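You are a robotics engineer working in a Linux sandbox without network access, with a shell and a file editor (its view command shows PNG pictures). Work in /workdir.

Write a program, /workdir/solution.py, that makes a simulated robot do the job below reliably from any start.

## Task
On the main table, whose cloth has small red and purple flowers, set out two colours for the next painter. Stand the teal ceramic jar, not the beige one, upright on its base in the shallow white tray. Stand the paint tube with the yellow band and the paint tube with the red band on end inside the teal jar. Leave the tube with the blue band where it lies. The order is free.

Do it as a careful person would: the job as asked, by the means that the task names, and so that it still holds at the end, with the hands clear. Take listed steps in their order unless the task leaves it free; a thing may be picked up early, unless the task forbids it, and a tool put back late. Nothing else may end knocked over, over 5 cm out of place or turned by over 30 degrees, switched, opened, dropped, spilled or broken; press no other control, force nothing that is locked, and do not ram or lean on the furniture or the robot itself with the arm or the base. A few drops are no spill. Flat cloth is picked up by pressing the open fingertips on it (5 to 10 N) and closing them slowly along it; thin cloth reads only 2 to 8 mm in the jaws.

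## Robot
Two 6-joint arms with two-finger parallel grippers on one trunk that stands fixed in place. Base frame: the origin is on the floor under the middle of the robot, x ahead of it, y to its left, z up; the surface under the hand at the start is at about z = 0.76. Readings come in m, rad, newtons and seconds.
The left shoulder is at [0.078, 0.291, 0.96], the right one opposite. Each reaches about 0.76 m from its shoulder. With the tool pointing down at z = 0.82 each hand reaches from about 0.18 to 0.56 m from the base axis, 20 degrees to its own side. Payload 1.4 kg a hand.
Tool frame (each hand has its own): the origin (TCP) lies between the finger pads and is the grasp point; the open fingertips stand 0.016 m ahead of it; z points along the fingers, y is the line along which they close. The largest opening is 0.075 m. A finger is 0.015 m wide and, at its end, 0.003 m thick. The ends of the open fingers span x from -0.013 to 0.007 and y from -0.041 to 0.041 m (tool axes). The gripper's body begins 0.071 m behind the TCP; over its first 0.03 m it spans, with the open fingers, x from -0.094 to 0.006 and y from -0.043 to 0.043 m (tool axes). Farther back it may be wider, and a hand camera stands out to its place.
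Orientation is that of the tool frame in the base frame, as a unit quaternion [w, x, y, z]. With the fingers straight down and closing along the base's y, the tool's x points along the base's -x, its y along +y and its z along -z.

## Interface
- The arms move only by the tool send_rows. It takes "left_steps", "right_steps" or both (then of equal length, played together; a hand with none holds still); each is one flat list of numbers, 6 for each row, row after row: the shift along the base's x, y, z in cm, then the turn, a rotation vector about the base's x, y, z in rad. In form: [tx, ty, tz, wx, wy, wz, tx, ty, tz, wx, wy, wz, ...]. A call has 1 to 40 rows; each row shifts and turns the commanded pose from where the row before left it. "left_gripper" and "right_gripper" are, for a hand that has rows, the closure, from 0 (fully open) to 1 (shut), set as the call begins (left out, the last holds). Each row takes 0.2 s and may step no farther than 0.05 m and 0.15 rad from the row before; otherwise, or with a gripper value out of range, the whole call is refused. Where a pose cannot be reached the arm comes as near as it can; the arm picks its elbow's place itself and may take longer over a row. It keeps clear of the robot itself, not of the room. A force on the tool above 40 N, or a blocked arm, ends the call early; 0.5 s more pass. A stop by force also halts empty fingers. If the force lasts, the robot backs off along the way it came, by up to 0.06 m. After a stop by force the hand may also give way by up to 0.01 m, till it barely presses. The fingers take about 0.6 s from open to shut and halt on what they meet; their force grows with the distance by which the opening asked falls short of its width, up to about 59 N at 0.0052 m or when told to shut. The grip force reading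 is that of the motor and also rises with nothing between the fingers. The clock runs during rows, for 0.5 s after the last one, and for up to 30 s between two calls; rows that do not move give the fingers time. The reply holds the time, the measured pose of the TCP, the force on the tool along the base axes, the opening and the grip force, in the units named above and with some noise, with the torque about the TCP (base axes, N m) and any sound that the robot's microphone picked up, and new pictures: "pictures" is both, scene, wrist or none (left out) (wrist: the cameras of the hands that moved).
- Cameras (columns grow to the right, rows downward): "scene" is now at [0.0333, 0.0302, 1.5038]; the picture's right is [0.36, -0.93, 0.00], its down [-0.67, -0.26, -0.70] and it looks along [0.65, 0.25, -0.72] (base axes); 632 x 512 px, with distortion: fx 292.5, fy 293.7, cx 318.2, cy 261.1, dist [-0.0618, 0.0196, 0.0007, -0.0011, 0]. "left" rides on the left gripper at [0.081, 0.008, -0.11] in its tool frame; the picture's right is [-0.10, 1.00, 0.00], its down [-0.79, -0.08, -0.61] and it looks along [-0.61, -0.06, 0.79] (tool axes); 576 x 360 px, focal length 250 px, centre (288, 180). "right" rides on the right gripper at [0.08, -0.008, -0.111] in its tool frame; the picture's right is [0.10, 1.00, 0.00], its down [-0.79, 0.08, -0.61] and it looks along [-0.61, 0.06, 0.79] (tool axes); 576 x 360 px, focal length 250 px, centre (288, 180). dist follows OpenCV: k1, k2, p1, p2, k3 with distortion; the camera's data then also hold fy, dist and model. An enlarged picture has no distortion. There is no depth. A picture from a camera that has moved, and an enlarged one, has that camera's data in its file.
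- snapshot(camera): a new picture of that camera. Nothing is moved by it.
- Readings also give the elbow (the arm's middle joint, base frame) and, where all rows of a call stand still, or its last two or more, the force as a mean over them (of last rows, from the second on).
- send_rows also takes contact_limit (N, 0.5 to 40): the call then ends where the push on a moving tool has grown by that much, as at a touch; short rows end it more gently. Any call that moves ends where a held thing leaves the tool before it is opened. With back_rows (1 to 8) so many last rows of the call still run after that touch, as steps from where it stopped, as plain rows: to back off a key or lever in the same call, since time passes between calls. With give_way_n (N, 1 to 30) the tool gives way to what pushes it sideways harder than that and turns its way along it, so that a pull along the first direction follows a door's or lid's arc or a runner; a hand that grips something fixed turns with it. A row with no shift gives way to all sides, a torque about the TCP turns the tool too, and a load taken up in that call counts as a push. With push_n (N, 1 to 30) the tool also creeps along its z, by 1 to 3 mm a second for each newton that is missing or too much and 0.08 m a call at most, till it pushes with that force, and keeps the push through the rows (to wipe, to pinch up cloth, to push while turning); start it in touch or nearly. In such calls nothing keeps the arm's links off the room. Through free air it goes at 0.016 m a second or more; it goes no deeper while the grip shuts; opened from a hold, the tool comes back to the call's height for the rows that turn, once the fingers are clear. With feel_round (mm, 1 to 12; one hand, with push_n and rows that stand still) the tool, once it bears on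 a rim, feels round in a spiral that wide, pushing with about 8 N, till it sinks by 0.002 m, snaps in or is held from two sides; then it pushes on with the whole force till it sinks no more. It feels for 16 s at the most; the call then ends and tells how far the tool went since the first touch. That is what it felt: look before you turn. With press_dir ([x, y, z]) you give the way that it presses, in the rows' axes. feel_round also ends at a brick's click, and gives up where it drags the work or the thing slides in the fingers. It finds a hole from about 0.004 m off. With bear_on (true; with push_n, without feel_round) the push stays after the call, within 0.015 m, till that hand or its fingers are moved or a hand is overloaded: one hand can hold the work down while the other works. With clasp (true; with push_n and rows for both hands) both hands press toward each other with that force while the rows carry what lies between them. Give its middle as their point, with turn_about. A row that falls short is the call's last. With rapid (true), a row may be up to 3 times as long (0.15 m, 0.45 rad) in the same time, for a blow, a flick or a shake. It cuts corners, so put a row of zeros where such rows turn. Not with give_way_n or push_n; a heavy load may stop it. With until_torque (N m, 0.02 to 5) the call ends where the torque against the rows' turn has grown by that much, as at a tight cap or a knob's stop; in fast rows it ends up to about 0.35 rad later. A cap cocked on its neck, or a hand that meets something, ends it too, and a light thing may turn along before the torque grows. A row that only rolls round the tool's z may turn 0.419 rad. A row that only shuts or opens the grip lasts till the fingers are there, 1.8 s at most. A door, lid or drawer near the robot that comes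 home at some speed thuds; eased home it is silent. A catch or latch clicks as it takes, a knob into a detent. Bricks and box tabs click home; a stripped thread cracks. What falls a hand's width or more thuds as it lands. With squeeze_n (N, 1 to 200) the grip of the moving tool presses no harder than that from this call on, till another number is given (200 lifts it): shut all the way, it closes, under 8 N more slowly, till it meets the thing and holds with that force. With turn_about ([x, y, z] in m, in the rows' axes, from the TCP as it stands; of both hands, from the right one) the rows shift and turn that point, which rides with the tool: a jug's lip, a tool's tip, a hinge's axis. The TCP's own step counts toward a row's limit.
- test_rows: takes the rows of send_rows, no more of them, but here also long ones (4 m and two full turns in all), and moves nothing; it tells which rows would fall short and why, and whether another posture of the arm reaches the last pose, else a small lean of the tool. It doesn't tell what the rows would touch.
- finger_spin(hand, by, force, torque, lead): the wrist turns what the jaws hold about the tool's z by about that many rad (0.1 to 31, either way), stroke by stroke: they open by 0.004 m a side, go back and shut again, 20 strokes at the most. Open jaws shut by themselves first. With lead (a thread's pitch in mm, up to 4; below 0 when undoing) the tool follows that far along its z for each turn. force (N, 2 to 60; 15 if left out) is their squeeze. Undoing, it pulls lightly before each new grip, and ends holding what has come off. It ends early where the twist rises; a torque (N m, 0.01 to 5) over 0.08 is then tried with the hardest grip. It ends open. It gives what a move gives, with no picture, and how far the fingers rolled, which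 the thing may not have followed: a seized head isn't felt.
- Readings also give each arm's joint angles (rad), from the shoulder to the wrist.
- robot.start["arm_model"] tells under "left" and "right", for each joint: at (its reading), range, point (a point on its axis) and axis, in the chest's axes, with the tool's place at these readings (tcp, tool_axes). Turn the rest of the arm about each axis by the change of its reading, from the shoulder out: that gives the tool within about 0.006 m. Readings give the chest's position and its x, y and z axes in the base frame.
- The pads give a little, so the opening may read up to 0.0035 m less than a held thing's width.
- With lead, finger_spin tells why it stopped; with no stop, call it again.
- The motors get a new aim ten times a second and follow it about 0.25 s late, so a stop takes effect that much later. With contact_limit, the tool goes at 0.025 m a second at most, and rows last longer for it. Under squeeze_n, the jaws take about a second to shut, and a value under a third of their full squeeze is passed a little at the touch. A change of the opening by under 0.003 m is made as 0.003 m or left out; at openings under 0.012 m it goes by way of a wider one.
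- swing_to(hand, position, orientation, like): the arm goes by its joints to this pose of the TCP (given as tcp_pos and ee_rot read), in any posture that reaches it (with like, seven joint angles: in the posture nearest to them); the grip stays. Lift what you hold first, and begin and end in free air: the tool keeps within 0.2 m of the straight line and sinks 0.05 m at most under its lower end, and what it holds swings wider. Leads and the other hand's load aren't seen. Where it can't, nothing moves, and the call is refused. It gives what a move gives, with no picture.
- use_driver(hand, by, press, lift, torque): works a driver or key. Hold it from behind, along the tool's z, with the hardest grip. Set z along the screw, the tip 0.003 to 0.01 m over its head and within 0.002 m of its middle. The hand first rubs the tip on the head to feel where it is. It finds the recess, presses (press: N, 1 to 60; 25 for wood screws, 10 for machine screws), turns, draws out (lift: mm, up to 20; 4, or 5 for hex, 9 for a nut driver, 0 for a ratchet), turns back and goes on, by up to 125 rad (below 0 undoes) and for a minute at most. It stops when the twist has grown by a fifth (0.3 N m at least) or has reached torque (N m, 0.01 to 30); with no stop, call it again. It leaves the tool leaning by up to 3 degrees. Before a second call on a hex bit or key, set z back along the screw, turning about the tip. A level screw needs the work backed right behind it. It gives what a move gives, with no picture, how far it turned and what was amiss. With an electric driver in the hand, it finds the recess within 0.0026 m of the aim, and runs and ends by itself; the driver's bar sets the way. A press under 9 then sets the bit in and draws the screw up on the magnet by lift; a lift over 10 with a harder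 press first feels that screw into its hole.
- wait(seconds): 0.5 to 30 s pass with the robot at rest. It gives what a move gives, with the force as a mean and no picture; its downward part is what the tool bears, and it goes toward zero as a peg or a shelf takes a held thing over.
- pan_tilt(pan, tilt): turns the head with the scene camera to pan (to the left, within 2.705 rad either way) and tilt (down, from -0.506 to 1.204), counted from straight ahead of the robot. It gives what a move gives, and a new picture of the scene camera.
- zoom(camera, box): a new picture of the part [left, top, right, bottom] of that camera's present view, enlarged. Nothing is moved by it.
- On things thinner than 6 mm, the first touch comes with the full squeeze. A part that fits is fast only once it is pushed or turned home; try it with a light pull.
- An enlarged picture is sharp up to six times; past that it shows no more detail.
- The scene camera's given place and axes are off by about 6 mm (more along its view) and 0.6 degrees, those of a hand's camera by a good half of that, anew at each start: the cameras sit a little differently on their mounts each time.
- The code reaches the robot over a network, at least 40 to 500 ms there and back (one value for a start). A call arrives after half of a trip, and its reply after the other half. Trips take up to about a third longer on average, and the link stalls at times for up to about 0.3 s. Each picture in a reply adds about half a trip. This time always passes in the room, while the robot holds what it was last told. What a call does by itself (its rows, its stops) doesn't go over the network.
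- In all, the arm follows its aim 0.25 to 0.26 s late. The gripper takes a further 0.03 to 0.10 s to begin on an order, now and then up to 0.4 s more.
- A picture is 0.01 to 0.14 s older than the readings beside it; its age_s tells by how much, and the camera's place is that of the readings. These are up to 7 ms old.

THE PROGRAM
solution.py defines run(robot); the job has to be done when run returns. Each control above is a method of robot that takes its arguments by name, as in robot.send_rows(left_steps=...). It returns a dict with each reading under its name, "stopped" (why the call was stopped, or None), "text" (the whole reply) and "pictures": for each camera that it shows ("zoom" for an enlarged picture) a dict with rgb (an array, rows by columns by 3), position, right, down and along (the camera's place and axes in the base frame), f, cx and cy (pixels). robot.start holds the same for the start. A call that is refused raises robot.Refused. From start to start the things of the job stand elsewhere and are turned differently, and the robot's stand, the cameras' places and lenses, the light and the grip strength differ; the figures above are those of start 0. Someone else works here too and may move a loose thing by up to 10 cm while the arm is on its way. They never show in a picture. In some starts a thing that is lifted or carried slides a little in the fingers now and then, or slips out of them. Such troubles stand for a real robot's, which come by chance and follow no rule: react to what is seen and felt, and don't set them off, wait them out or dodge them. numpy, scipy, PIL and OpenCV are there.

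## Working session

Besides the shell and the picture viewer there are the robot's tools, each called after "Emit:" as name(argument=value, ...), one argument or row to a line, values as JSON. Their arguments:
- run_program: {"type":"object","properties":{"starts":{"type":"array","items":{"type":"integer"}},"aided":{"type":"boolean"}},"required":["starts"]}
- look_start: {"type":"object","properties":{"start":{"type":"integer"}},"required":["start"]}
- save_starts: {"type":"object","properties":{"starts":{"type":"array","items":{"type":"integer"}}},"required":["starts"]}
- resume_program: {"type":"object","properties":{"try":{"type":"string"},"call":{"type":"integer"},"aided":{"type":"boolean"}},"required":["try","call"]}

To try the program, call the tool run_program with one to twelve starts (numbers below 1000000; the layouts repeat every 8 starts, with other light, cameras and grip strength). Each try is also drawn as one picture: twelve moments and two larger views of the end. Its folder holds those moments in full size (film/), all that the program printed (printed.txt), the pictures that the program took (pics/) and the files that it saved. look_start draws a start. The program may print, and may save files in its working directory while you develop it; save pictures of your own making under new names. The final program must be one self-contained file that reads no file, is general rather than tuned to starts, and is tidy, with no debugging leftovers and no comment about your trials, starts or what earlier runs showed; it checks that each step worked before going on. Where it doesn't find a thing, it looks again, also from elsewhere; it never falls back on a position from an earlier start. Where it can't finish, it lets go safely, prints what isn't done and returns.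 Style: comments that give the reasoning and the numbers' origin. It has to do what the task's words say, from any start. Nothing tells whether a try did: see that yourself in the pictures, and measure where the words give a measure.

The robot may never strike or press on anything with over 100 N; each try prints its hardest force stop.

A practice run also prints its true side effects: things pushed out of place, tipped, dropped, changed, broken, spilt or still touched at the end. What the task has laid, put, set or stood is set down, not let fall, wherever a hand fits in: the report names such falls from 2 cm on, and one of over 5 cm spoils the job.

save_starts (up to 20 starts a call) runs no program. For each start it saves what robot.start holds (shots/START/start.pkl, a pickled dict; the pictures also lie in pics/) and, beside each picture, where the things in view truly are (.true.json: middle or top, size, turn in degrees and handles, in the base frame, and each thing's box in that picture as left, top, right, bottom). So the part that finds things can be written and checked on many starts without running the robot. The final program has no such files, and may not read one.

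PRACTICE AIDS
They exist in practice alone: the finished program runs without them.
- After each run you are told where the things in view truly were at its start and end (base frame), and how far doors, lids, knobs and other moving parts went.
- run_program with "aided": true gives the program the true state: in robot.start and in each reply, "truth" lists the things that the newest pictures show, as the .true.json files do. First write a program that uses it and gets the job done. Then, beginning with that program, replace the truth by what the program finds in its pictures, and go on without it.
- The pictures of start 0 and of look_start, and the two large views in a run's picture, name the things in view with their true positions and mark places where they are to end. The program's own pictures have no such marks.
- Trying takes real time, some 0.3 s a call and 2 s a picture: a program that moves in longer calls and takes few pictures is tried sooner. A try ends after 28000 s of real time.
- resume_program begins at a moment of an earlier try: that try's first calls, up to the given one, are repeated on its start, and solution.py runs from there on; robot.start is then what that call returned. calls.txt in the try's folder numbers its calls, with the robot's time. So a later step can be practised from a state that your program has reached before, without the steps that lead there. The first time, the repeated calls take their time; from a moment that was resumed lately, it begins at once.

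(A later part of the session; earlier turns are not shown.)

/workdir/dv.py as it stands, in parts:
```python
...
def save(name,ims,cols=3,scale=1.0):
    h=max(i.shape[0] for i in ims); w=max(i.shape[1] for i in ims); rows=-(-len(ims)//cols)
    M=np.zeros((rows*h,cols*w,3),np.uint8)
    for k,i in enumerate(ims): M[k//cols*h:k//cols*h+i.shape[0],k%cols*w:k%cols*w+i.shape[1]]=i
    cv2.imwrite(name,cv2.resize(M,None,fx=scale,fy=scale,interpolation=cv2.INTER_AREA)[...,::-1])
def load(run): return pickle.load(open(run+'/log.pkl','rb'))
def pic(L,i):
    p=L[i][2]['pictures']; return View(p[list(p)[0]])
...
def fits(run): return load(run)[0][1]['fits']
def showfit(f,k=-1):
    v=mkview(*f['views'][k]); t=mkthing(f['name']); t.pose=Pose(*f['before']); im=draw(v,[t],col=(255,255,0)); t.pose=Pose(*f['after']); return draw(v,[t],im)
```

View /workdir/m.png

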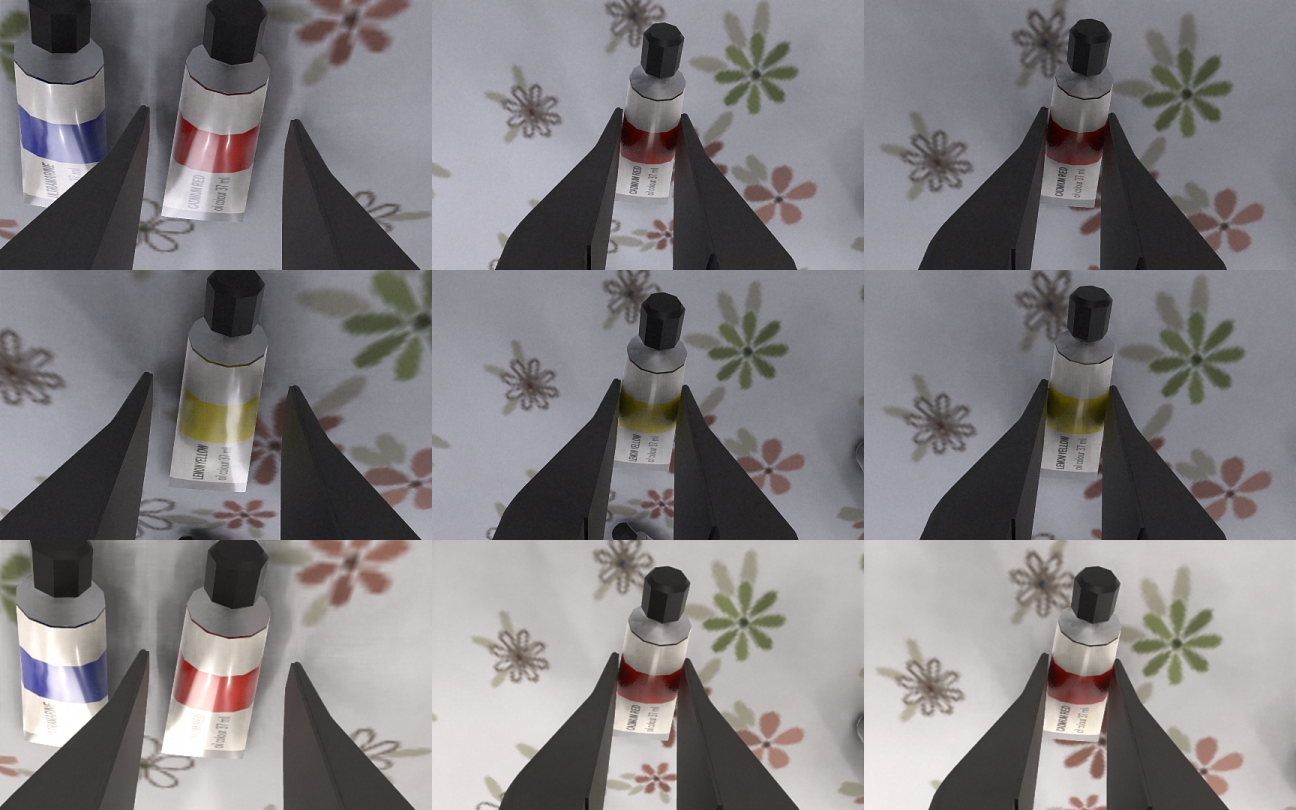

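```bash
cd /workdir && cat > solution.py <<'E'
def run(robot):
    z=[0]*6
    for s in (4,5,6,7,7.9):
        out=[]
        for k in range(8):
            r=robot.send_rows(right_steps=z*3,right_gripper=1-0.036/0.075,squeeze_n=200)
            t=r['t']
            r=robot.send_rows(right_steps=z*1,right_gripper=1.0,squeeze_n=s)
            a=f"{r['t']-t:.1f}s {r['right_width']*1000:.1f}"
            r=robot.send_rows(right_steps=z*6)
            out.append(f"{a}>{r['right_width']*1000:.1f}/{r['right_finger_force']}")
        print(s,*out,sep=' | ')
    robot.send_rows(right_steps=z*3,right_gripper=1-0.036/0.075,squeeze_n=200)
E
```

```text
(no output)
```

Emit:
resume_program(
  try="047_start14",
  call=62,
)

```text
start 14: the program ran to its end; ended at 324 s after 121 calls; force stops 0; side effects: table tube broken; picture: runs/050_start14/film.png
truly, at the start (base frame, m): brush jar middle [0.78, 0.16, 0.825], turned 90.0 degrees; white paint tray top [0.58, 0.16, 0.763], turned 90.0 degrees; lemon yellow paint tube middle [0.518, -0.05, 0.771], turned -174.0 degrees; cadmium red paint tube middle [0.518, -0.1, 0.771], turned 178.0 degrees; ultramarine paint tube middle [0.518, -0.149, 0.771], turned 170.0 degrees; drawing pencil middle [0.52, -0.34, 0.764], turned 110.0 degrees; paint tray middle [0.58, 0.16, 0.772], turned 90.0 degrees
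truly, at the end (base frame, m): brush jar middle [0.59, 0.158, 0.829], turned 85.0 degrees; white paint tray top [0.58, 0.16, 0.763], turned 90.0 degrees; lemon yellow paint tube middle [0.516, -0.05, 0.772], turned -174.0 degrees; brush jar top [0.59, 0.158, 0.768], turned 85.0 degrees; cadmium red paint tube middle [0.518, -0.1, 0.771], turned 178.0 degrees; ultramarine paint tube middle [0.518, -0.149, 0.771], turned 170.0 degrees; silk flower sprig middle [0.72, -0.05, 0.78], turned 100.0 degrees; paint tray middle [0.58, 0.16, 0.772], turned 90.0 degrees; drawing pencil middle [0.52, -0.34, 0.764], turned 110.0 degrees; red ink pad middle [0.74, -0.28, 0.767], turned 90.0 degrees; price card middle [0.68, -0.44, 0.76], turned 90.0 degrees; sold stamp middle [0.88, -0.3, 0.796], turned 90.0 degrees
4 | 2.3s 22.2>21.8/5.2 | 1.8s 21.2>21.5/5.4 | 1.9s 21.5>21.5/5.7 | 1.9s 21.5>21.5/5.8 | 1.8s 21.4>21.4/5.4 | 1.8s 21.4>21.4/6.0 | 1.8s 21.5>21.5/5.2 | 1.8s 21.5>21.5/5.8
5 | 2.4s 21.1>21.1/5.2 | 1.8s 21.1>21.1/5.7 | 1.8s 21.1>21.1/5.8 | 1.8s 21.1>21.1/5.4 | 1.9s 21.1>21.1/5.8 | 1.8s 21.1>21.1/6.2 | 2.3s 20.8>20.8/6.9 | 2.4s 20.5>20.5/6.4
6 | 2.5s 20.2>20.2/5.8 | 2.8s 20.0>20.0/6.3 | 2.5s 19.7>19.7/6.4 | 2.5s 19.6>19.6/6.4 | 2.0s 19.4>19.4/8.3 | 2.5s 19.4>19.4/6.4 | 2.0s 19.6>19.6/5.8 | 1.8s 19.3>19.3/9.6
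7 | 2.0s 19.2>19.2/11.4 | 2.1s 19.2>19.2/10.9 | 2.0s 19.2>19.2/11.1 | 2.1s 19.2>19.2/10.7 | 2.0s 19.2>19.2/10.6 | 2.0s 19.2>19.2/11.1 | 1.8s 19.4>19.4/7.1 | 2.0s 19.3>19.3/10.7
7.9 | 2.0s 19.2>19.2/11.0 | 2.1s 19.2>19.2/11.4 | 2.0s 19.4>19.4/6.2 | 2.0s 19.2>19.2/12.1 | 1.8s 19.4>19.4/6.4 | 2.1s 19.3>19.3/9.6 | 2.0s 19.4>19.4/6.8 | 2.6s 19.4>19.4/6.5
```

```bash
cd /workdir && cat > solution.py <<'E'
def run(robot):
    z=[0]*6
    out=[]
    for k in range(10):
        r=robot.send_rows(right_steps=z*6,right_gripper=1.0,squeeze_n=5)
        a=f"{r['t']:.1f} {r['right_width']*1000:.1f}"
        r=robot.send_rows(right_steps=z*8)
        out.append(f"{a}>{r['right_width']*1000:.1f}/{r['right_finger_force']}")
        if k in (0,9): robot.zoom(camera='right',box=[200,120,376,230])
        r=robot.send_rows(right_steps=z*4,right_gripper=1-0.044/0.075,squeeze_n=200)
        if k in (0,9): robot.zoom(camera='right',box=[200,120,376,230])
    print(*out,sep=' | ')
E
```

```text
(no output)
```

Emit:
resume_program(
  try="047_start14",
  call=62,
)

```text
start 14: the program ran to its end; ended at 181 s after 34 calls; force stops 0; side effects: table tube broken; picture: runs/051_start14/film.png
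truly, at the start (base frame, m): brush jar middle [0.78, 0.16, 0.825], turned 90.0 degrees; white paint tray top [0.58, 0.16, 0.763], turned 90.0 degrees; lemon yellow paint tube middle [0.518, -0.05, 0.771], turned -174.0 degrees; cadmium red paint tube middle [0.518, -0.1, 0.771], turned 178.0 degrees; ultramarine paint tube middle [0.518, -0.149, 0.771], turned 170.0 degrees; drawing pencil middle [0.52, -0.34, 0.764], turned 110.0 degrees; paint tray middle [0.58, 0.16, 0.772], turned 90.0 degrees
truly, at the end (base frame, m): brush jar middle [0.59, 0.158, 0.829], turned 85.0 degrees; white paint tray top [0.58, 0.16, 0.763], turned 90.0 degrees; lemon yellow paint tube middle [0.519, -0.05, 0.772], turned -175.0 degrees; brush jar top [0.59, 0.158, 0.768], turned 85.0 degrees; cadmium red paint tube middle [0.518, -0.1, 0.771], turned 178.0 degrees; ultramarine paint tube middle [0.518, -0.149, 0.771], turned 170.0 degrees; silk flower sprig middle [0.72, -0.05, 0.78], turned 100.0 degrees; paint tray middle [0.58, 0.16, 0.772], turned 90.0 degrees; red ink pad middle [0.74, -0.28, 0.767], turned 90.0 degrees; price card middle [0.68, -0.44, 0.76], turned 90.0 degrees; sold stamp middle [0.88, -0.3, 0.796], turned 90.0 degrees
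111.8 27.2>27.2/6.5 | 119.0 26.6>26.6/8.3 | 126.8 23.2>23.2/5.3 | 133.9 22.4>22.4/3.8 | 141.0 22.1>22.1/8.4 | 148.1 21.8>21.8/5.8 | 155.4 21.5>21.5/9.4 | 162.5 21.4>21.4/5.2 | 169.8 21.0>21.0/5.0 | 177.0 21.0>21.0/5.4
```

```bash
cd /workdir && cat > solution.py <<'E'
import numpy as np
def run(robot):
    z=[0]*6
    out=[]
    for w in np.arange(28.5,22.4,-0.25):
        r=robot.send_rows(right_steps=z*3,right_gripper=1-(w+5)/75,squeeze_n=200)
        r=robot.send_rows(right_steps=z*4,right_gripper=1-w/75)
        out.append(f"{w:.2f} {r['right_width']*1000:.1f}/{r['right_finger_force']}")
    print(*out,sep=' | ')
    robot.send_rows(right_steps=z*4,right_gripper=1-0.044/0.075,squeeze_n=200)
E
```

```text
(no output)
```

Emit:
resume_program(
  try="047_start14",
  call=62,
)

```text
start 14: the program ran to its end; ended at 187 s after 51 calls; force stops 0; side effects: table tube broken; picture: runs/052_start14/film.png
truly, at the start (base frame, m): brush jar middle [0.78, 0.16, 0.825], turned 90.0 degrees; white paint tray top [0.58, 0.16, 0.763], turned 90.0 degrees; lemon yellow paint tube middle [0.518, -0.05, 0.771], turned -174.0 degrees; cadmium red paint tube middle [0.518, -0.1, 0.771], turned 178.0 degrees; ultramarine paint tube middle [0.518, -0.149, 0.771], turned 170.0 degrees; drawing pencil middle [0.52, -0.34, 0.764], turned 110.0 degrees; paint tray middle [0.58, 0.16, 0.772], turned 90.0 degrees
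truly, at the end (base frame, m): brush jar middle [0.59, 0.158, 0.829], turned 85.0 degrees; white paint tray top [0.58, 0.16, 0.763], turned 90.0 degrees; lemon yellow paint tube middle [0.517, -0.05, 0.772], turned -174.0 degrees; brush jar top [0.59, 0.158, 0.768], turned 85.0 degrees; cadmium red paint tube middle [0.518, -0.1, 0.771], turned 178.0 degrees; ultramarine paint tube middle [0.518, -0.149, 0.771], turned 170.0 degrees; silk flower sprig middle [0.72, -0.05, 0.78], turned 100.0 degrees; paint tray middle [0.58, 0.16, 0.772], turned 90.0 degrees; red ink pad middle [0.74, -0.28, 0.767], turned 90.0 degrees; price card middle [0.68, -0.44, 0.76], turned 90.0 degrees; sold stamp middle [0.88, -0.3, 0.796], turned 90.0 degrees
28.50 29.0/0.0 | 28.25 28.0/0.3 | 28.00 28.1/0.1 | 27.75 28.1/0.6 | 27.50 27.6/3.0 | 27.25 26.3/7.3 | 27.00 27.4/0.1 | 26.75 26.9/3.0 | 26.50 25.8/8.8 | 26.25 26.4/3.7 | 26.00 25.4/9.7 | 25.75 26.0/3.3 | 25.50 25.1/10.0 | 25.25 25.0/10.7 | 25.00 24.7/11.2 | 24.75 24.5/11.0 | 24.50 24.2/11.6 | 24.25 22.6/5.3 | 24.00 24.2/0.1 | 23.75 24.2/0.0 | 23.50 23.2/0.1 | 23.25 23.2/0.1 | 23.00 23.2/0.0 | 22.75 23.2/0.1 | 22.50 22.2/0.1
```

```bash
cd /workdir && cat > solution.py <<'E'
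import numpy as np
def run(robot):
    z=[0]*6
    def g(w,n,s):
        r=robot.send_rows(right_steps=z*n,right_gripper=min(1,1-w/75),squeeze_n=s); return r['right_width']*1000,r['right_finger_force']
    top=29
    for k in range(14):
        out=[]
        for w in np.arange(top,20,-0.7):
            g(w+4.5,2,200); a,f=g(w,3,200)
            if f>1.5: break
        out.append(f"{w:.1f} {a:.1f}/{f}"); top=w+1
        a,f=g(0,5,4); out.append(f"{a:.1f}/{f}")
        r=robot.wait(seconds=3); out.append(f"{r['right_width']*1000:.1f}/{r['right_finger_force']}")
        print(*out,sep=' > ',end=' | ')
    g(44,4,200)
E
```

```text
(no output)
```

Emit:
resume_program(
  try="047_start14",
  call=62,
)

```text
start 14: the program ran to its end; ended at 303 s after 119 calls; force stops 0; side effects: table tube broken; picture: runs/053_start14/film.png
truly, at the start (base frame, m): brush jar middle [0.78, 0.16, 0.825], turned 90.0 degrees; white paint tray top [0.58, 0.16, 0.763], turned 90.0 degrees; lemon yellow paint tube middle [0.518, -0.05, 0.771], turned -174.0 degrees; cadmium red paint tube middle [0.518, -0.1, 0.771], turned 178.0 degrees; ultramarine paint tube middle [0.518, -0.149, 0.771], turned 170.0 degrees; drawing pencil middle [0.52, -0.34, 0.764], turned 110.0 degrees; paint tray middle [0.58, 0.16, 0.772], turned 90.0 degrees
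truly, at the end (base frame, m): brush jar middle [0.59, 0.158, 0.829], turned 85.0 degrees; white paint tray top [0.58, 0.16, 0.763], turned 90.0 degrees; lemon yellow paint tube middle [0.518, -0.05, 0.772], turned -175.0 degrees; brush jar top [0.59, 0.158, 0.768], turned 85.0 degrees; cadmium red paint tube middle [0.518, -0.1, 0.771], turned 178.0 degrees; ultramarine paint tube middle [0.518, -0.149, 0.771], turned 170.0 degrees; silk flower sprig middle [0.72, -0.05, 0.78], turned 100.0 degrees; paint tray middle [0.58, 0.16, 0.772], turned 90.0 degrees; red ink pad middle [0.74, -0.28, 0.767], turned 90.0 degrees; price card middle [0.68, -0.44, 0.76], turned 90.0 degrees; sold stamp middle [0.88, -0.3, 0.796], turned 90.0 degrees
26.9 26.3/9.1 > 26.3/8.3 > 26.3/8.7 | 26.5 26.8/2.9 > 26.8/2.9 > 26.8/3.0 | 20.5 20.6/0.1 > 17.5/4.2 > 17.5/5.1 | 20.1 20.5/0.0 > 17.4/5.8 > 17.4/5.6 | 20.4 20.4/0.0 > 17.4/5.6 > 17.4/5.6 | 20.0 20.4/0.1 > 17.4/5.6 > 17.4/5.3 | 20.3 20.4/0.1 > 17.4/5.5 > 17.4/5.6 | 20.6 20.4/0.1 > 17.4/6.3 > 17.4/5.6 | 20.2 20.4/0.0 > 17.4/5.5 > 17.4/6.0 | 20.5 20.4/0.1 > 17.4/5.9 > 17.4/5.5 | 20.1 20.4/0.1 > 17.4/5.6 > 17.4/5.4 | 20.4 20.4/0.0 > 17.4/5.4 > 17.4/5.9 | 20.0 20.4/0.1 > 17.3/5.4 > 17.3/5.4 | 20.3 20.3/0.0 > 17.2/6.4 > 17.2/6.4 |
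```

```bash
cd /workdir && ls runs/051_start14/pics runs/053_start14/film | head -40; python3 - <<'E'
from dv import *
import glob
fs=sorted(glob.glob('runs/051_start14/pics/*zoom*.png'))+sorted(glob.glob('runs/053_start14/film/*'))[-1:]
print(fs)
save('m.png',[cv2.imread(f)[...,::-1] for f in fs],3,0.7)
E
```

```text
runs/051_start14/pics:
079_zoom.json
079_zoom.png
082_zoom.json
082_zoom.png
085_zoom.json
085_zoom.png
119_zoom.json
119_zoom.png
121_zoom.json
121_zoom.png

runs/053_start14/film:
00_108s.png
01_123s.png
02_131s.png
03_146s.png
04_166s.png
05_176s.png
06_198s.png
07_211s.png
08_234s.png
09_261s.png
10_278s.png
11_303s.png
['runs/051_start14/pics/079_zoom.png', 'runs/051_start14/pics/082_zoom.png', 'runs/051_start14/pics/085_zoom.png', 'runs/051_start14/pics/119_zoom.png', 'runs/051_start14/pics/121_zoom.png', 'runs/053_start14/film/11_303s.png']
```

View /workdir/m.png

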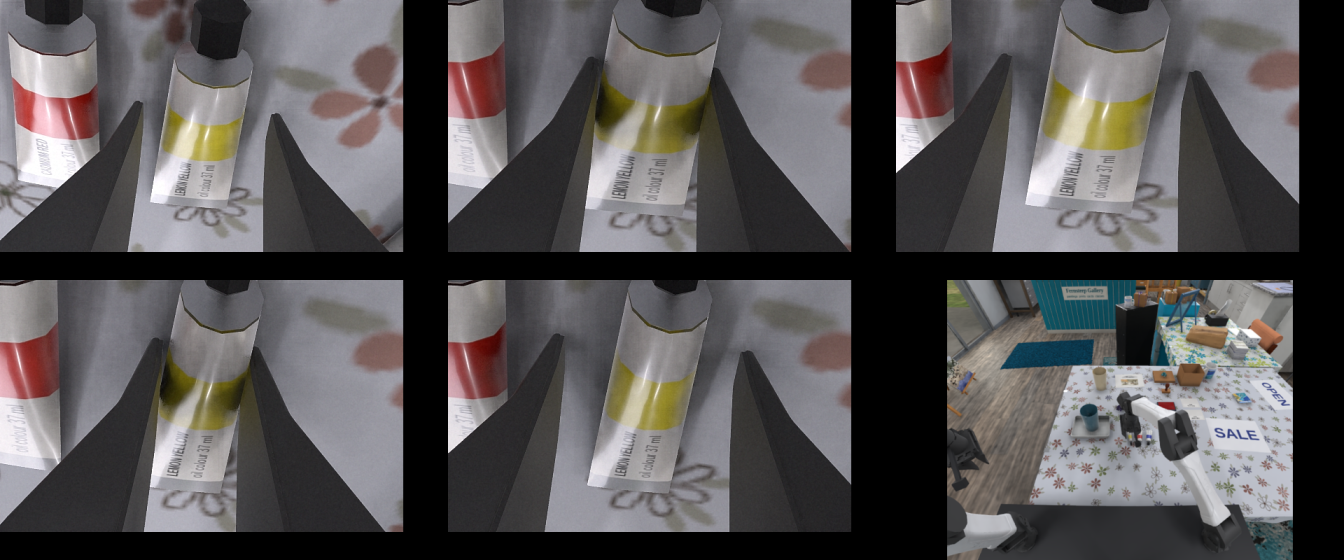

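```bash
cd /workdir && cat > solution.py <<'E'
import numpy as np
def run(robot):
    z=[0]*6
    def g(w,n,**k):
        r=robot.send_rows(right_steps=z*n,right_gripper=min(1,1-w/75),**k); return f"{r['right_width']*1000:.1f}/{r['right_finger_force']}"
    g(44,3,squeeze_n=7)
    for k in range(40):
        print(g(0,7),end=' ')
        a=g(44,4)
    print(a)
E
```

```text
(no output)
```

Emit:
resume_program(
  try="047_start14",
  call=62,
)

```text
start 14: the program ran to its end; ended at 317 s after 81 calls; force stops 0; side effects: table tube broken; picture: runs/054_start14/film.png
truly, at the start (base frame, m): brush jar middle [0.78, 0.16, 0.825], turned 90.0 degrees; white paint tray top [0.58, 0.16, 0.763], turned 90.0 degrees; lemon yellow paint tube middle [0.518, -0.05, 0.771], turned -174.0 degrees; cadmium red paint tube middle [0.518, -0.1, 0.771], turned 178.0 degrees; ultramarine paint tube middle [0.518, -0.149, 0.771], turned 170.0 degrees; drawing pencil middle [0.52, -0.34, 0.764], turned 110.0 degrees; paint tray middle [0.58, 0.16, 0.772], turned 90.0 degrees
truly, at the end (base frame, m): brush jar middle [0.59, 0.158, 0.829], turned 85.0 degrees; white paint tray top [0.58, 0.16, 0.763], turned 90.0 degrees; lemon yellow paint tube middle [0.516, -0.049, 0.772], turned -173.0 degrees; brush jar top [0.59, 0.158, 0.768], turned 85.0 degrees; cadmium red paint tube middle [0.518, -0.1, 0.771], turned 178.0 degrees; ultramarine paint tube middle [0.518, -0.149, 0.771], turned 170.0 degrees; silk flower sprig middle [0.72, -0.05, 0.78], turned 100.0 degrees; paint tray middle [0.58, 0.16, 0.772], turned 90.0 degrees; red ink pad middle [0.74, -0.28, 0.767], turned 90.0 degrees; price card middle [0.68, -0.44, 0.76], turned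 90.0 degrees; sold stamp middle [0.88, -0.3, 0.796], turned 90.0 degrees
26.6/8.6 26.2/9.0 25.4/10.3 25.4/10.6 25.3/10.5 23.9/4.2 23.5/9.5 23.8/6.7 23.8/5.7 23.8/5.1 23.5/9.8 23.8/6.9 23.8/6.2 23.8/6.0 22.0/5.0 21.4/4.7 21.0/9.8 21.0/11.1 20.9/5.5 20.6/9.8 20.5/10.8 20.6/5.8 20.4/10.3 20.6/6.6 20.6/4.4 20.4/9.3 20.6/6.2 20.3/10.1 20.5/7.1 20.6/5.5 20.4/10.5 20.6/6.4 20.6/5.8 20.4/9.9 20.3/6.2 20.3/5.9 20.0/5.8 20.0/5.4 20.0/5.7 20.0/5.9 44.0/0.1
```

```bash
cd /workdir && cat > solution.py <<'E'
import numpy as np
def run(robot):
    z=[0]*6
    def g(w,n,**k):
        r=robot.send_rows(right_steps=z*n,right_gripper=min(1,1-w/75),**k); return f"{r['right_width']*1000:.1f}/{r['right_finger_force']}"
    for s in (1,2,3):
        print('\nS',s,g(34,3,squeeze_n=s))
        print(g(0,1),g(0,1),g(0,1),g(34,3))
        for k in range(16):
            print(g(0,10),end=' ')
            a=g(34,4)
E
```

```text
(no output)
```

Emit:
resume_program(
  try="047_start14",
  call=62,
)

```text
start 14: the program ran to its end; ended at 375 s after 111 calls; force stops 0; side effects: table tube broken; picture: runs/055_start14/film.png
truly, at the start (base frame, m): brush jar middle [0.78, 0.16, 0.825], turned 90.0 degrees; white paint tray top [0.58, 0.16, 0.763], turned 90.0 degrees; lemon yellow paint tube middle [0.518, -0.05, 0.771], turned -174.0 degrees; cadmium red paint tube middle [0.518, -0.1, 0.771], turned 178.0 degrees; ultramarine paint tube middle [0.518, -0.149, 0.771], turned 170.0 degrees; drawing pencil middle [0.52, -0.34, 0.764], turned 110.0 degrees; paint tray middle [0.58, 0.16, 0.772], turned 90.0 degrees
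truly, at the end (base frame, m): brush jar middle [0.59, 0.158, 0.829], turned 85.0 degrees; white paint tray top [0.58, 0.16, 0.763], turned 90.0 degrees; lemon yellow paint tube middle [0.517, -0.049, 0.772], turned -175.0 degrees; brush jar top [0.59, 0.158, 0.768], turned 85.0 degrees; cadmium red paint tube middle [0.518, -0.1, 0.771], turned 178.0 degrees; ultramarine paint tube middle [0.518, -0.149, 0.771], turned 170.0 degrees; silk flower sprig middle [0.72, -0.05, 0.78], turned 100.0 degrees; paint tray middle [0.58, 0.16, 0.772], turned 90.0 degrees; red ink pad middle [0.74, -0.28, 0.767], turned 90.0 degrees; price card middle [0.68, -0.44, 0.76], turned 90.0 degrees; sold stamp middle [0.88, -0.3, 0.796], turned 90.0 degrees

S 1 31.9/0.1
24.2/14.5 24.2/4.3 24.2/4.1 34.2/0.1
24.4/1.0 23.0/4.6 23.0/5.3 22.6/5.2 22.8/1.6 22.1/4.4 21.6/5.9 21.4/4.9 21.8/2.3 21.5/4.4 21.4/5.1 21.8/2.6 21.5/4.2 21.4/4.6 21.8/1.7 21.5/3.9 
S 2 33.5/0.0
21.8/1.9 21.8/2.3 21.8/1.4 33.8/0.2
21.5/3.8 21.4/5.8 21.8/2.0 21.5/4.6 21.4/5.5 21.8/2.5 21.1/5.9 20.9/5.6 21.4/2.4 20.6/5.9 21.1/2.6 20.6/6.8 21.0/2.3 20.4/6.3 20.3/6.2 20.2/6.3 
S 3 34.2/0.1
20.2/6.1 20.2/6.2 20.2/6.4 34.2/0.0
20.2/5.9 20.0/6.4 19.9/6.3 19.9/5.3 19.8/6.1 19.7/6.1 19.6/6.2 19.4/6.2 19.4/6.7 19.4/6.2 19.4/6.0 19.4/5.5 19.4/5.9 19.4/5.6 19.4/5.6 19.4/6.3
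```

```bash
cd /workdir && cat > solution.py <<'E'
import numpy as np
def run(robot):
    z=[0]*6
    def g(w,n,**k):
        r=robot.send_rows(right_steps=z*n,right_gripper=min(1,1-w/75),**k); return f"{r['right_width']*1000:.1f}/{r['right_finger_force']}"
    for up in (3.2,6):
        print('\nfree',up,end=': ')
        for w in np.arange(32,29.9,-0.25):
            a=g(w+up,2); print(f"{w}:{g(w,2)[:4]}",end=' ')
    for w in (28,27.5,27.25,27,27.5):
        print('\n',w,end=': ')
        for k in range(8):
            g(w+3.2,2); print(g(w,3),end=' ')
    g(40,3)
E
```

```text
(no output)
```

Emit:
resume_program(
  try="047_start14",
  call=62,
)

```text
start 14: the program ran to its end; ended at 241 s after 117 calls; force stops 0; side effects: none; picture: runs/056_start14/film.png
truly, at the start (base frame, m): brush jar middle [0.78, 0.16, 0.825], turned 90.0 degrees; white paint tray top [0.58, 0.16, 0.763], turned 90.0 degrees; lemon yellow paint tube middle [0.518, -0.05, 0.771], turned -174.0 degrees; cadmium red paint tube middle [0.518, -0.1, 0.771], turned 178.0 degrees; ultramarine paint tube middle [0.518, -0.149, 0.771], turned 170.0 degrees; drawing pencil middle [0.52, -0.34, 0.764], turned 110.0 degrees; paint tray middle [0.58, 0.16, 0.772], turned 90.0 degrees
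truly, at the end (base frame, m): brush jar middle [0.59, 0.158, 0.829], turned 85.0 degrees; white paint tray top [0.58, 0.16, 0.763], turned 90.0 degrees; lemon yellow paint tube middle [0.518, -0.049, 0.772], turned -174.0 degrees; brush jar top [0.59, 0.158, 0.768], turned 85.0 degrees; cadmium red paint tube middle [0.518, -0.1, 0.771], turned 178.0 degrees; ultramarine paint tube middle [0.518, -0.149, 0.771], turned 170.0 degrees; silk flower sprig middle [0.72, -0.05, 0.78], turned 100.0 degrees; paint tray middle [0.58, 0.16, 0.772], turned 90.0 degrees; red ink pad middle [0.74, -0.28, 0.767], turned 90.0 degrees; price card middle [0.68, -0.44, 0.76], turned 90.0 degrees; sold stamp middle [0.88, -0.3, 0.796], turned 90.0 degrees

free 3.2: 32.0:32.0 31.75:32.0 31.5:32.0 31.25:31.0 31.0:31.0 30.75:31.0 30.5:31.0 30.25:30.0 30.0:30.0 
free 6: 32.0:32.0 31.75:32.0 31.5:31.0 31.25:31.0 31.0:31.0 30.75:31.0 30.5:31.0 30.25:30.0 30.0:30.0 
 28: 27.5/2.7 27.8/1.4 27.8/1.4 28.0/0.5 28.1/0.2 28.1/0.0 28.1/0.2 28.1/0.0 
 27.5: 27.6/2.6 27.8/1.7 27.8/0.9 26.5/8.0 27.5/0.1 27.6/0.1 27.6/0.2 27.6/0.0 
 27.25: 27.6/0.1 27.6/0.0 27.6/0.0 27.6/0.0 27.6/0.0 27.6/0.1 27.6/0.1 27.6/0.0 
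 27: 27.1/2.6 27.4/1.5 27.4/0.4 26.2/8.6 27.2/0.8 27.2/0.9 27.2/0.2 27.4/0.0 
 27.5: 27.4/0.0 27.4/0.1 27.4/0.1 27.4/0.1 27.4/0.1 27.4/0.0 27.4/0.2 27.4/0.1
```

```bash
cd /workdir && python3 - <<'E'
from dv import *
L=load('runs/047_start8')
for i in list(range(76,110)):
    n,kw,r=L[i]
    if n!='send_rows': continue
    s=np.reshape(kw['left_steps'],(-1,6)).sum(0)
    print(i,len(kw['left_steps'])//6,(s[:3]*10).round(1),np.degrees(s[3:]).round(1),(np.array(r['left_tcp_pos'])*1000).round(1),np.array(r['left_joint angles'])[[0,1,3,4,5,6]],r['left_force'],r['right_force'])
F=[f for f in fits('runs/047_start8') if f['by']=='cradle']
ims=[showfit(F[k]) for k in (1,2,4)]+[pic(L,c).rgb for c in (87,101)]
save('m.png',ims,3,0.75)
E
```

```text
76 39 [  68.  -419.3 -156. ] [  25.4  -72.1 -162.3] [315.3  53.6 848.9] [ 0.6    0.445  2.93  -1.356  0.962 -1.688] [1.2, 0.0, 1.6] [-3.3, 0.1, -0.1]
79 8 [ 10.  -34.4  -3.1] [ 1.2 -1.6  2.5] [323.5  19.6 848.5] [ 0.737  0.489  2.834 -1.347  1.131 -1.648] [-0.4, 2.4, 2.4] [-2.0, 0.2, 0.4]
82 8 [ 25.9 -22.7 -20. ] [0.  0.9 0.7] [349.4  -4.  829.5] [ 0.742  0.62   2.681 -1.323  1.143 -1.635] [-0.2, 2.0, 2.7] [-2.5, -0.4, 0.3]
83 2 [ 2.   0.2 -1. ] [ 0.1  0.2 -0. ] [351.   -4.  829.1] [ 0.738  0.625  2.676 -1.321  1.141 -1.635] [-1.7, 1.5, 2.8] [-1.8, -0.7, 0.3]
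84 2 [ 0.9  0.2 -0.7] [ 0.   0.2 -0. ] [351.3  -3.8 827.1] [ 0.738  0.625  2.672 -1.312  1.143 -1.632] [-0.8, 1.9, 2.7] [-2.3, -0.7, -0.6]
85 2 [0.7 0.  0.7] [-0.1 -0.2 -0.2] [351.7  -3.8 827.1] [ 0.735  0.628  2.67  -1.314  1.14  -1.632] [-0.5, 1.1, 2.6] [-2.9, -1.1, 0.3]
86 2 [0.4 0.  0.7] [ 0.  -0.2 -0.1] [352.   -3.8 827. ] [ 0.735  0.627  2.67  -1.312  1.14  -1.632] [-1.2, 0.5, 1.4] [-1.2, -0.6, 0.5]
89 2 [-2.   4.4  3.7] [-0.2 -0.1  0.1] [350.1   0.9 824.8] [ 0.728  0.623  2.684 -1.311  1.136 -1.634] [-0.5, -1.9, -3.4] [-2.4, -0.7, 1.2]
90 2 [ 1.6 -0.3  3.6] [-0.3 -0.6 -0. ] [351.    0.2 828.9] [ 0.728  0.611  2.684 -1.309  1.136 -1.635] [-0.2, -1.2, -2.7] [-2.0, -1.0, 0.6]
91 2 [1.  0.2 0.7] [-0.1 -0.2 -0. ] [351.2   0.4 828.9] [ 0.728  0.611  2.684 -1.307  1.136 -1.635] [-1.2, -1.3, -4.2] [-1.4, -1.1, 0.7]
92 2 [0.9 0.  0.8] [-0.1 -0.2 -0. ] [352.4   1.3 830.1] [ 0.719  0.611  2.684 -1.311  1.124 -1.642] [-1.1, 0.4, -0.8] [-1.7, -0.7, -0.3]
93 2 [ 0.  -0.6 -0.1] [-0.   0.1  0.2] [352.4   0.8 830.3] [ 0.721  0.611  2.684 -1.311  1.126 -1.642] [-0.1, 0.1, -0.1] [-2.2, -0.4, 0.2]
96 2 [-1.9 -0.4  0.5] [-0.1  0.1  0.3] [352.9   0.2 831. ] [ 0.726  0.611  2.684 -1.314  1.136 -1.639] [1.7, 0.0, -2.0] [-1.9, -0.8, 0.0]
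97 2 [ 0.1  0.  -0.9] [ 0.2  0.1 -0.1] [352.6   0.2 830.6] [ 0.726  0.609  2.684 -1.311  1.136 -1.639] [0.8, -1.4, -4.0] [-1.6, -0.9, -0.6]
98 2 [ 0.3  0.  -0.6] [ 0.1  0.  -0.1] [352.6   0.3 830.5] [ 0.726  0.609  2.684 -1.311  1.136 -1.639] [0.8, 0.8, -1.5] [-1.7, 0.4, 0.3]
99 2 [ 0.3 -0.1 -0.5] [ 0.1  0.  -0.1] [352.5   0.2 830.6] [ 0.726  0.609  2.684 -1.311  1.136 -1.639] [1.4, 0.7, -2.4] [-1.5, -0.5, 0.5]
100 2 [ 0.4  0.  -0.6] [ 0.1  0.  -0.1] [352.8   0.6 830.5] [ 0.724  0.611  2.684 -1.312  1.136 -1.639] [-0.6, 0.7, 0.6] [-0.9, 0.8, 0.2]
103 2 [-3.1 -1.3 -0.2] [-0.1  0.2 -0.3] [352.1  -0.1 830.3] [ 0.726  0.609  2.684 -1.309  1.134 -1.639] [0.1, -0.2, -1.1] [-2.0, -1.0, -0.2]
104 2 [-0.2 -0.8 -0.6] [ 0.  -0.1 -0.1] [350.4  -1.5 830. ] [ 0.731  0.609  2.683 -1.309  1.136 -1.639] [0.7, 0.0, -1.2] [-1.7, -0.5, -0.2]
105 2 [ 1.   0.2 -0.4] [-0.  -0.1  0.1] [350.9  -1.  830. ] [ 0.73   0.609  2.683 -1.309  1.134 -1.639] [-0.5, 0.1, -1.4] [-1.4, -0.1, 0.4]
106 2 [ 0.7 -0.2 -0.4] [-0.  -0.1 -0. ] [351.6  -1.  830.3] [ 0.728  0.611  2.683 -1.309  1.134 -1.639] [-2.0, 0.8, 0.6] [-2.1, -0.8, 0.0]
107 2 [ 0.1 -0.2 -0.6] [ 0.1 -0.  -0. ] [351.7  -1.  830.3] [ 0.728  0.611  2.683 -1.309  1.134 -1.639] [0.4, 1.3, 0.6] [-1.8, -0.5, 0.6]
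```

View /workdir/m.png

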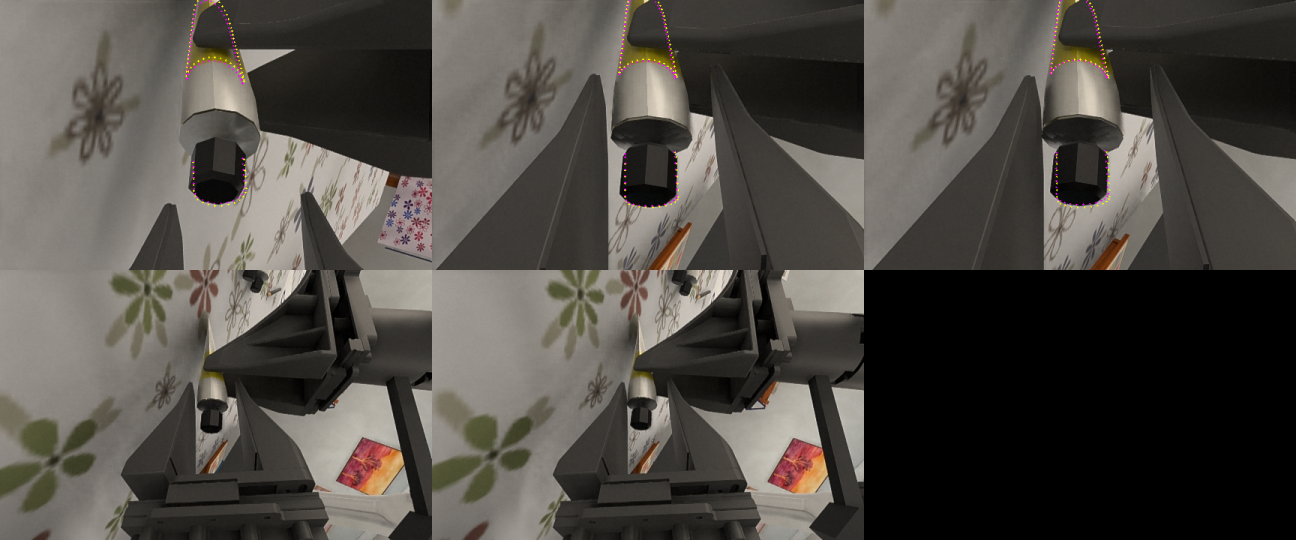

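```bash
cd /workdir && python3 - <<'E'
from dv import *
L=load('runs/047_start8')
F=[f for f in fits('runs/047_start8') if 378<=f['call']<=412 and ('tube' in f['name'] and f['by']!='search')]
print([(f['call'],f['by'],round(f['q'],2)) for f in F])
ims=[showfit(f) for f in F[:5]]+[pic(L,411).rgb]
save('m.png',ims,3,0.75)
E
```

```text
[(380, 'cradle', np.float64(0.45)), (385, 'see_held_tube', np.float64(0.15)), (399, 'see_held_tube', np.float64(0.33)), (403, 'see_held_tube', np.float64(0.38)), (407, 'see_held_tube', np.float64(0.36))]
```

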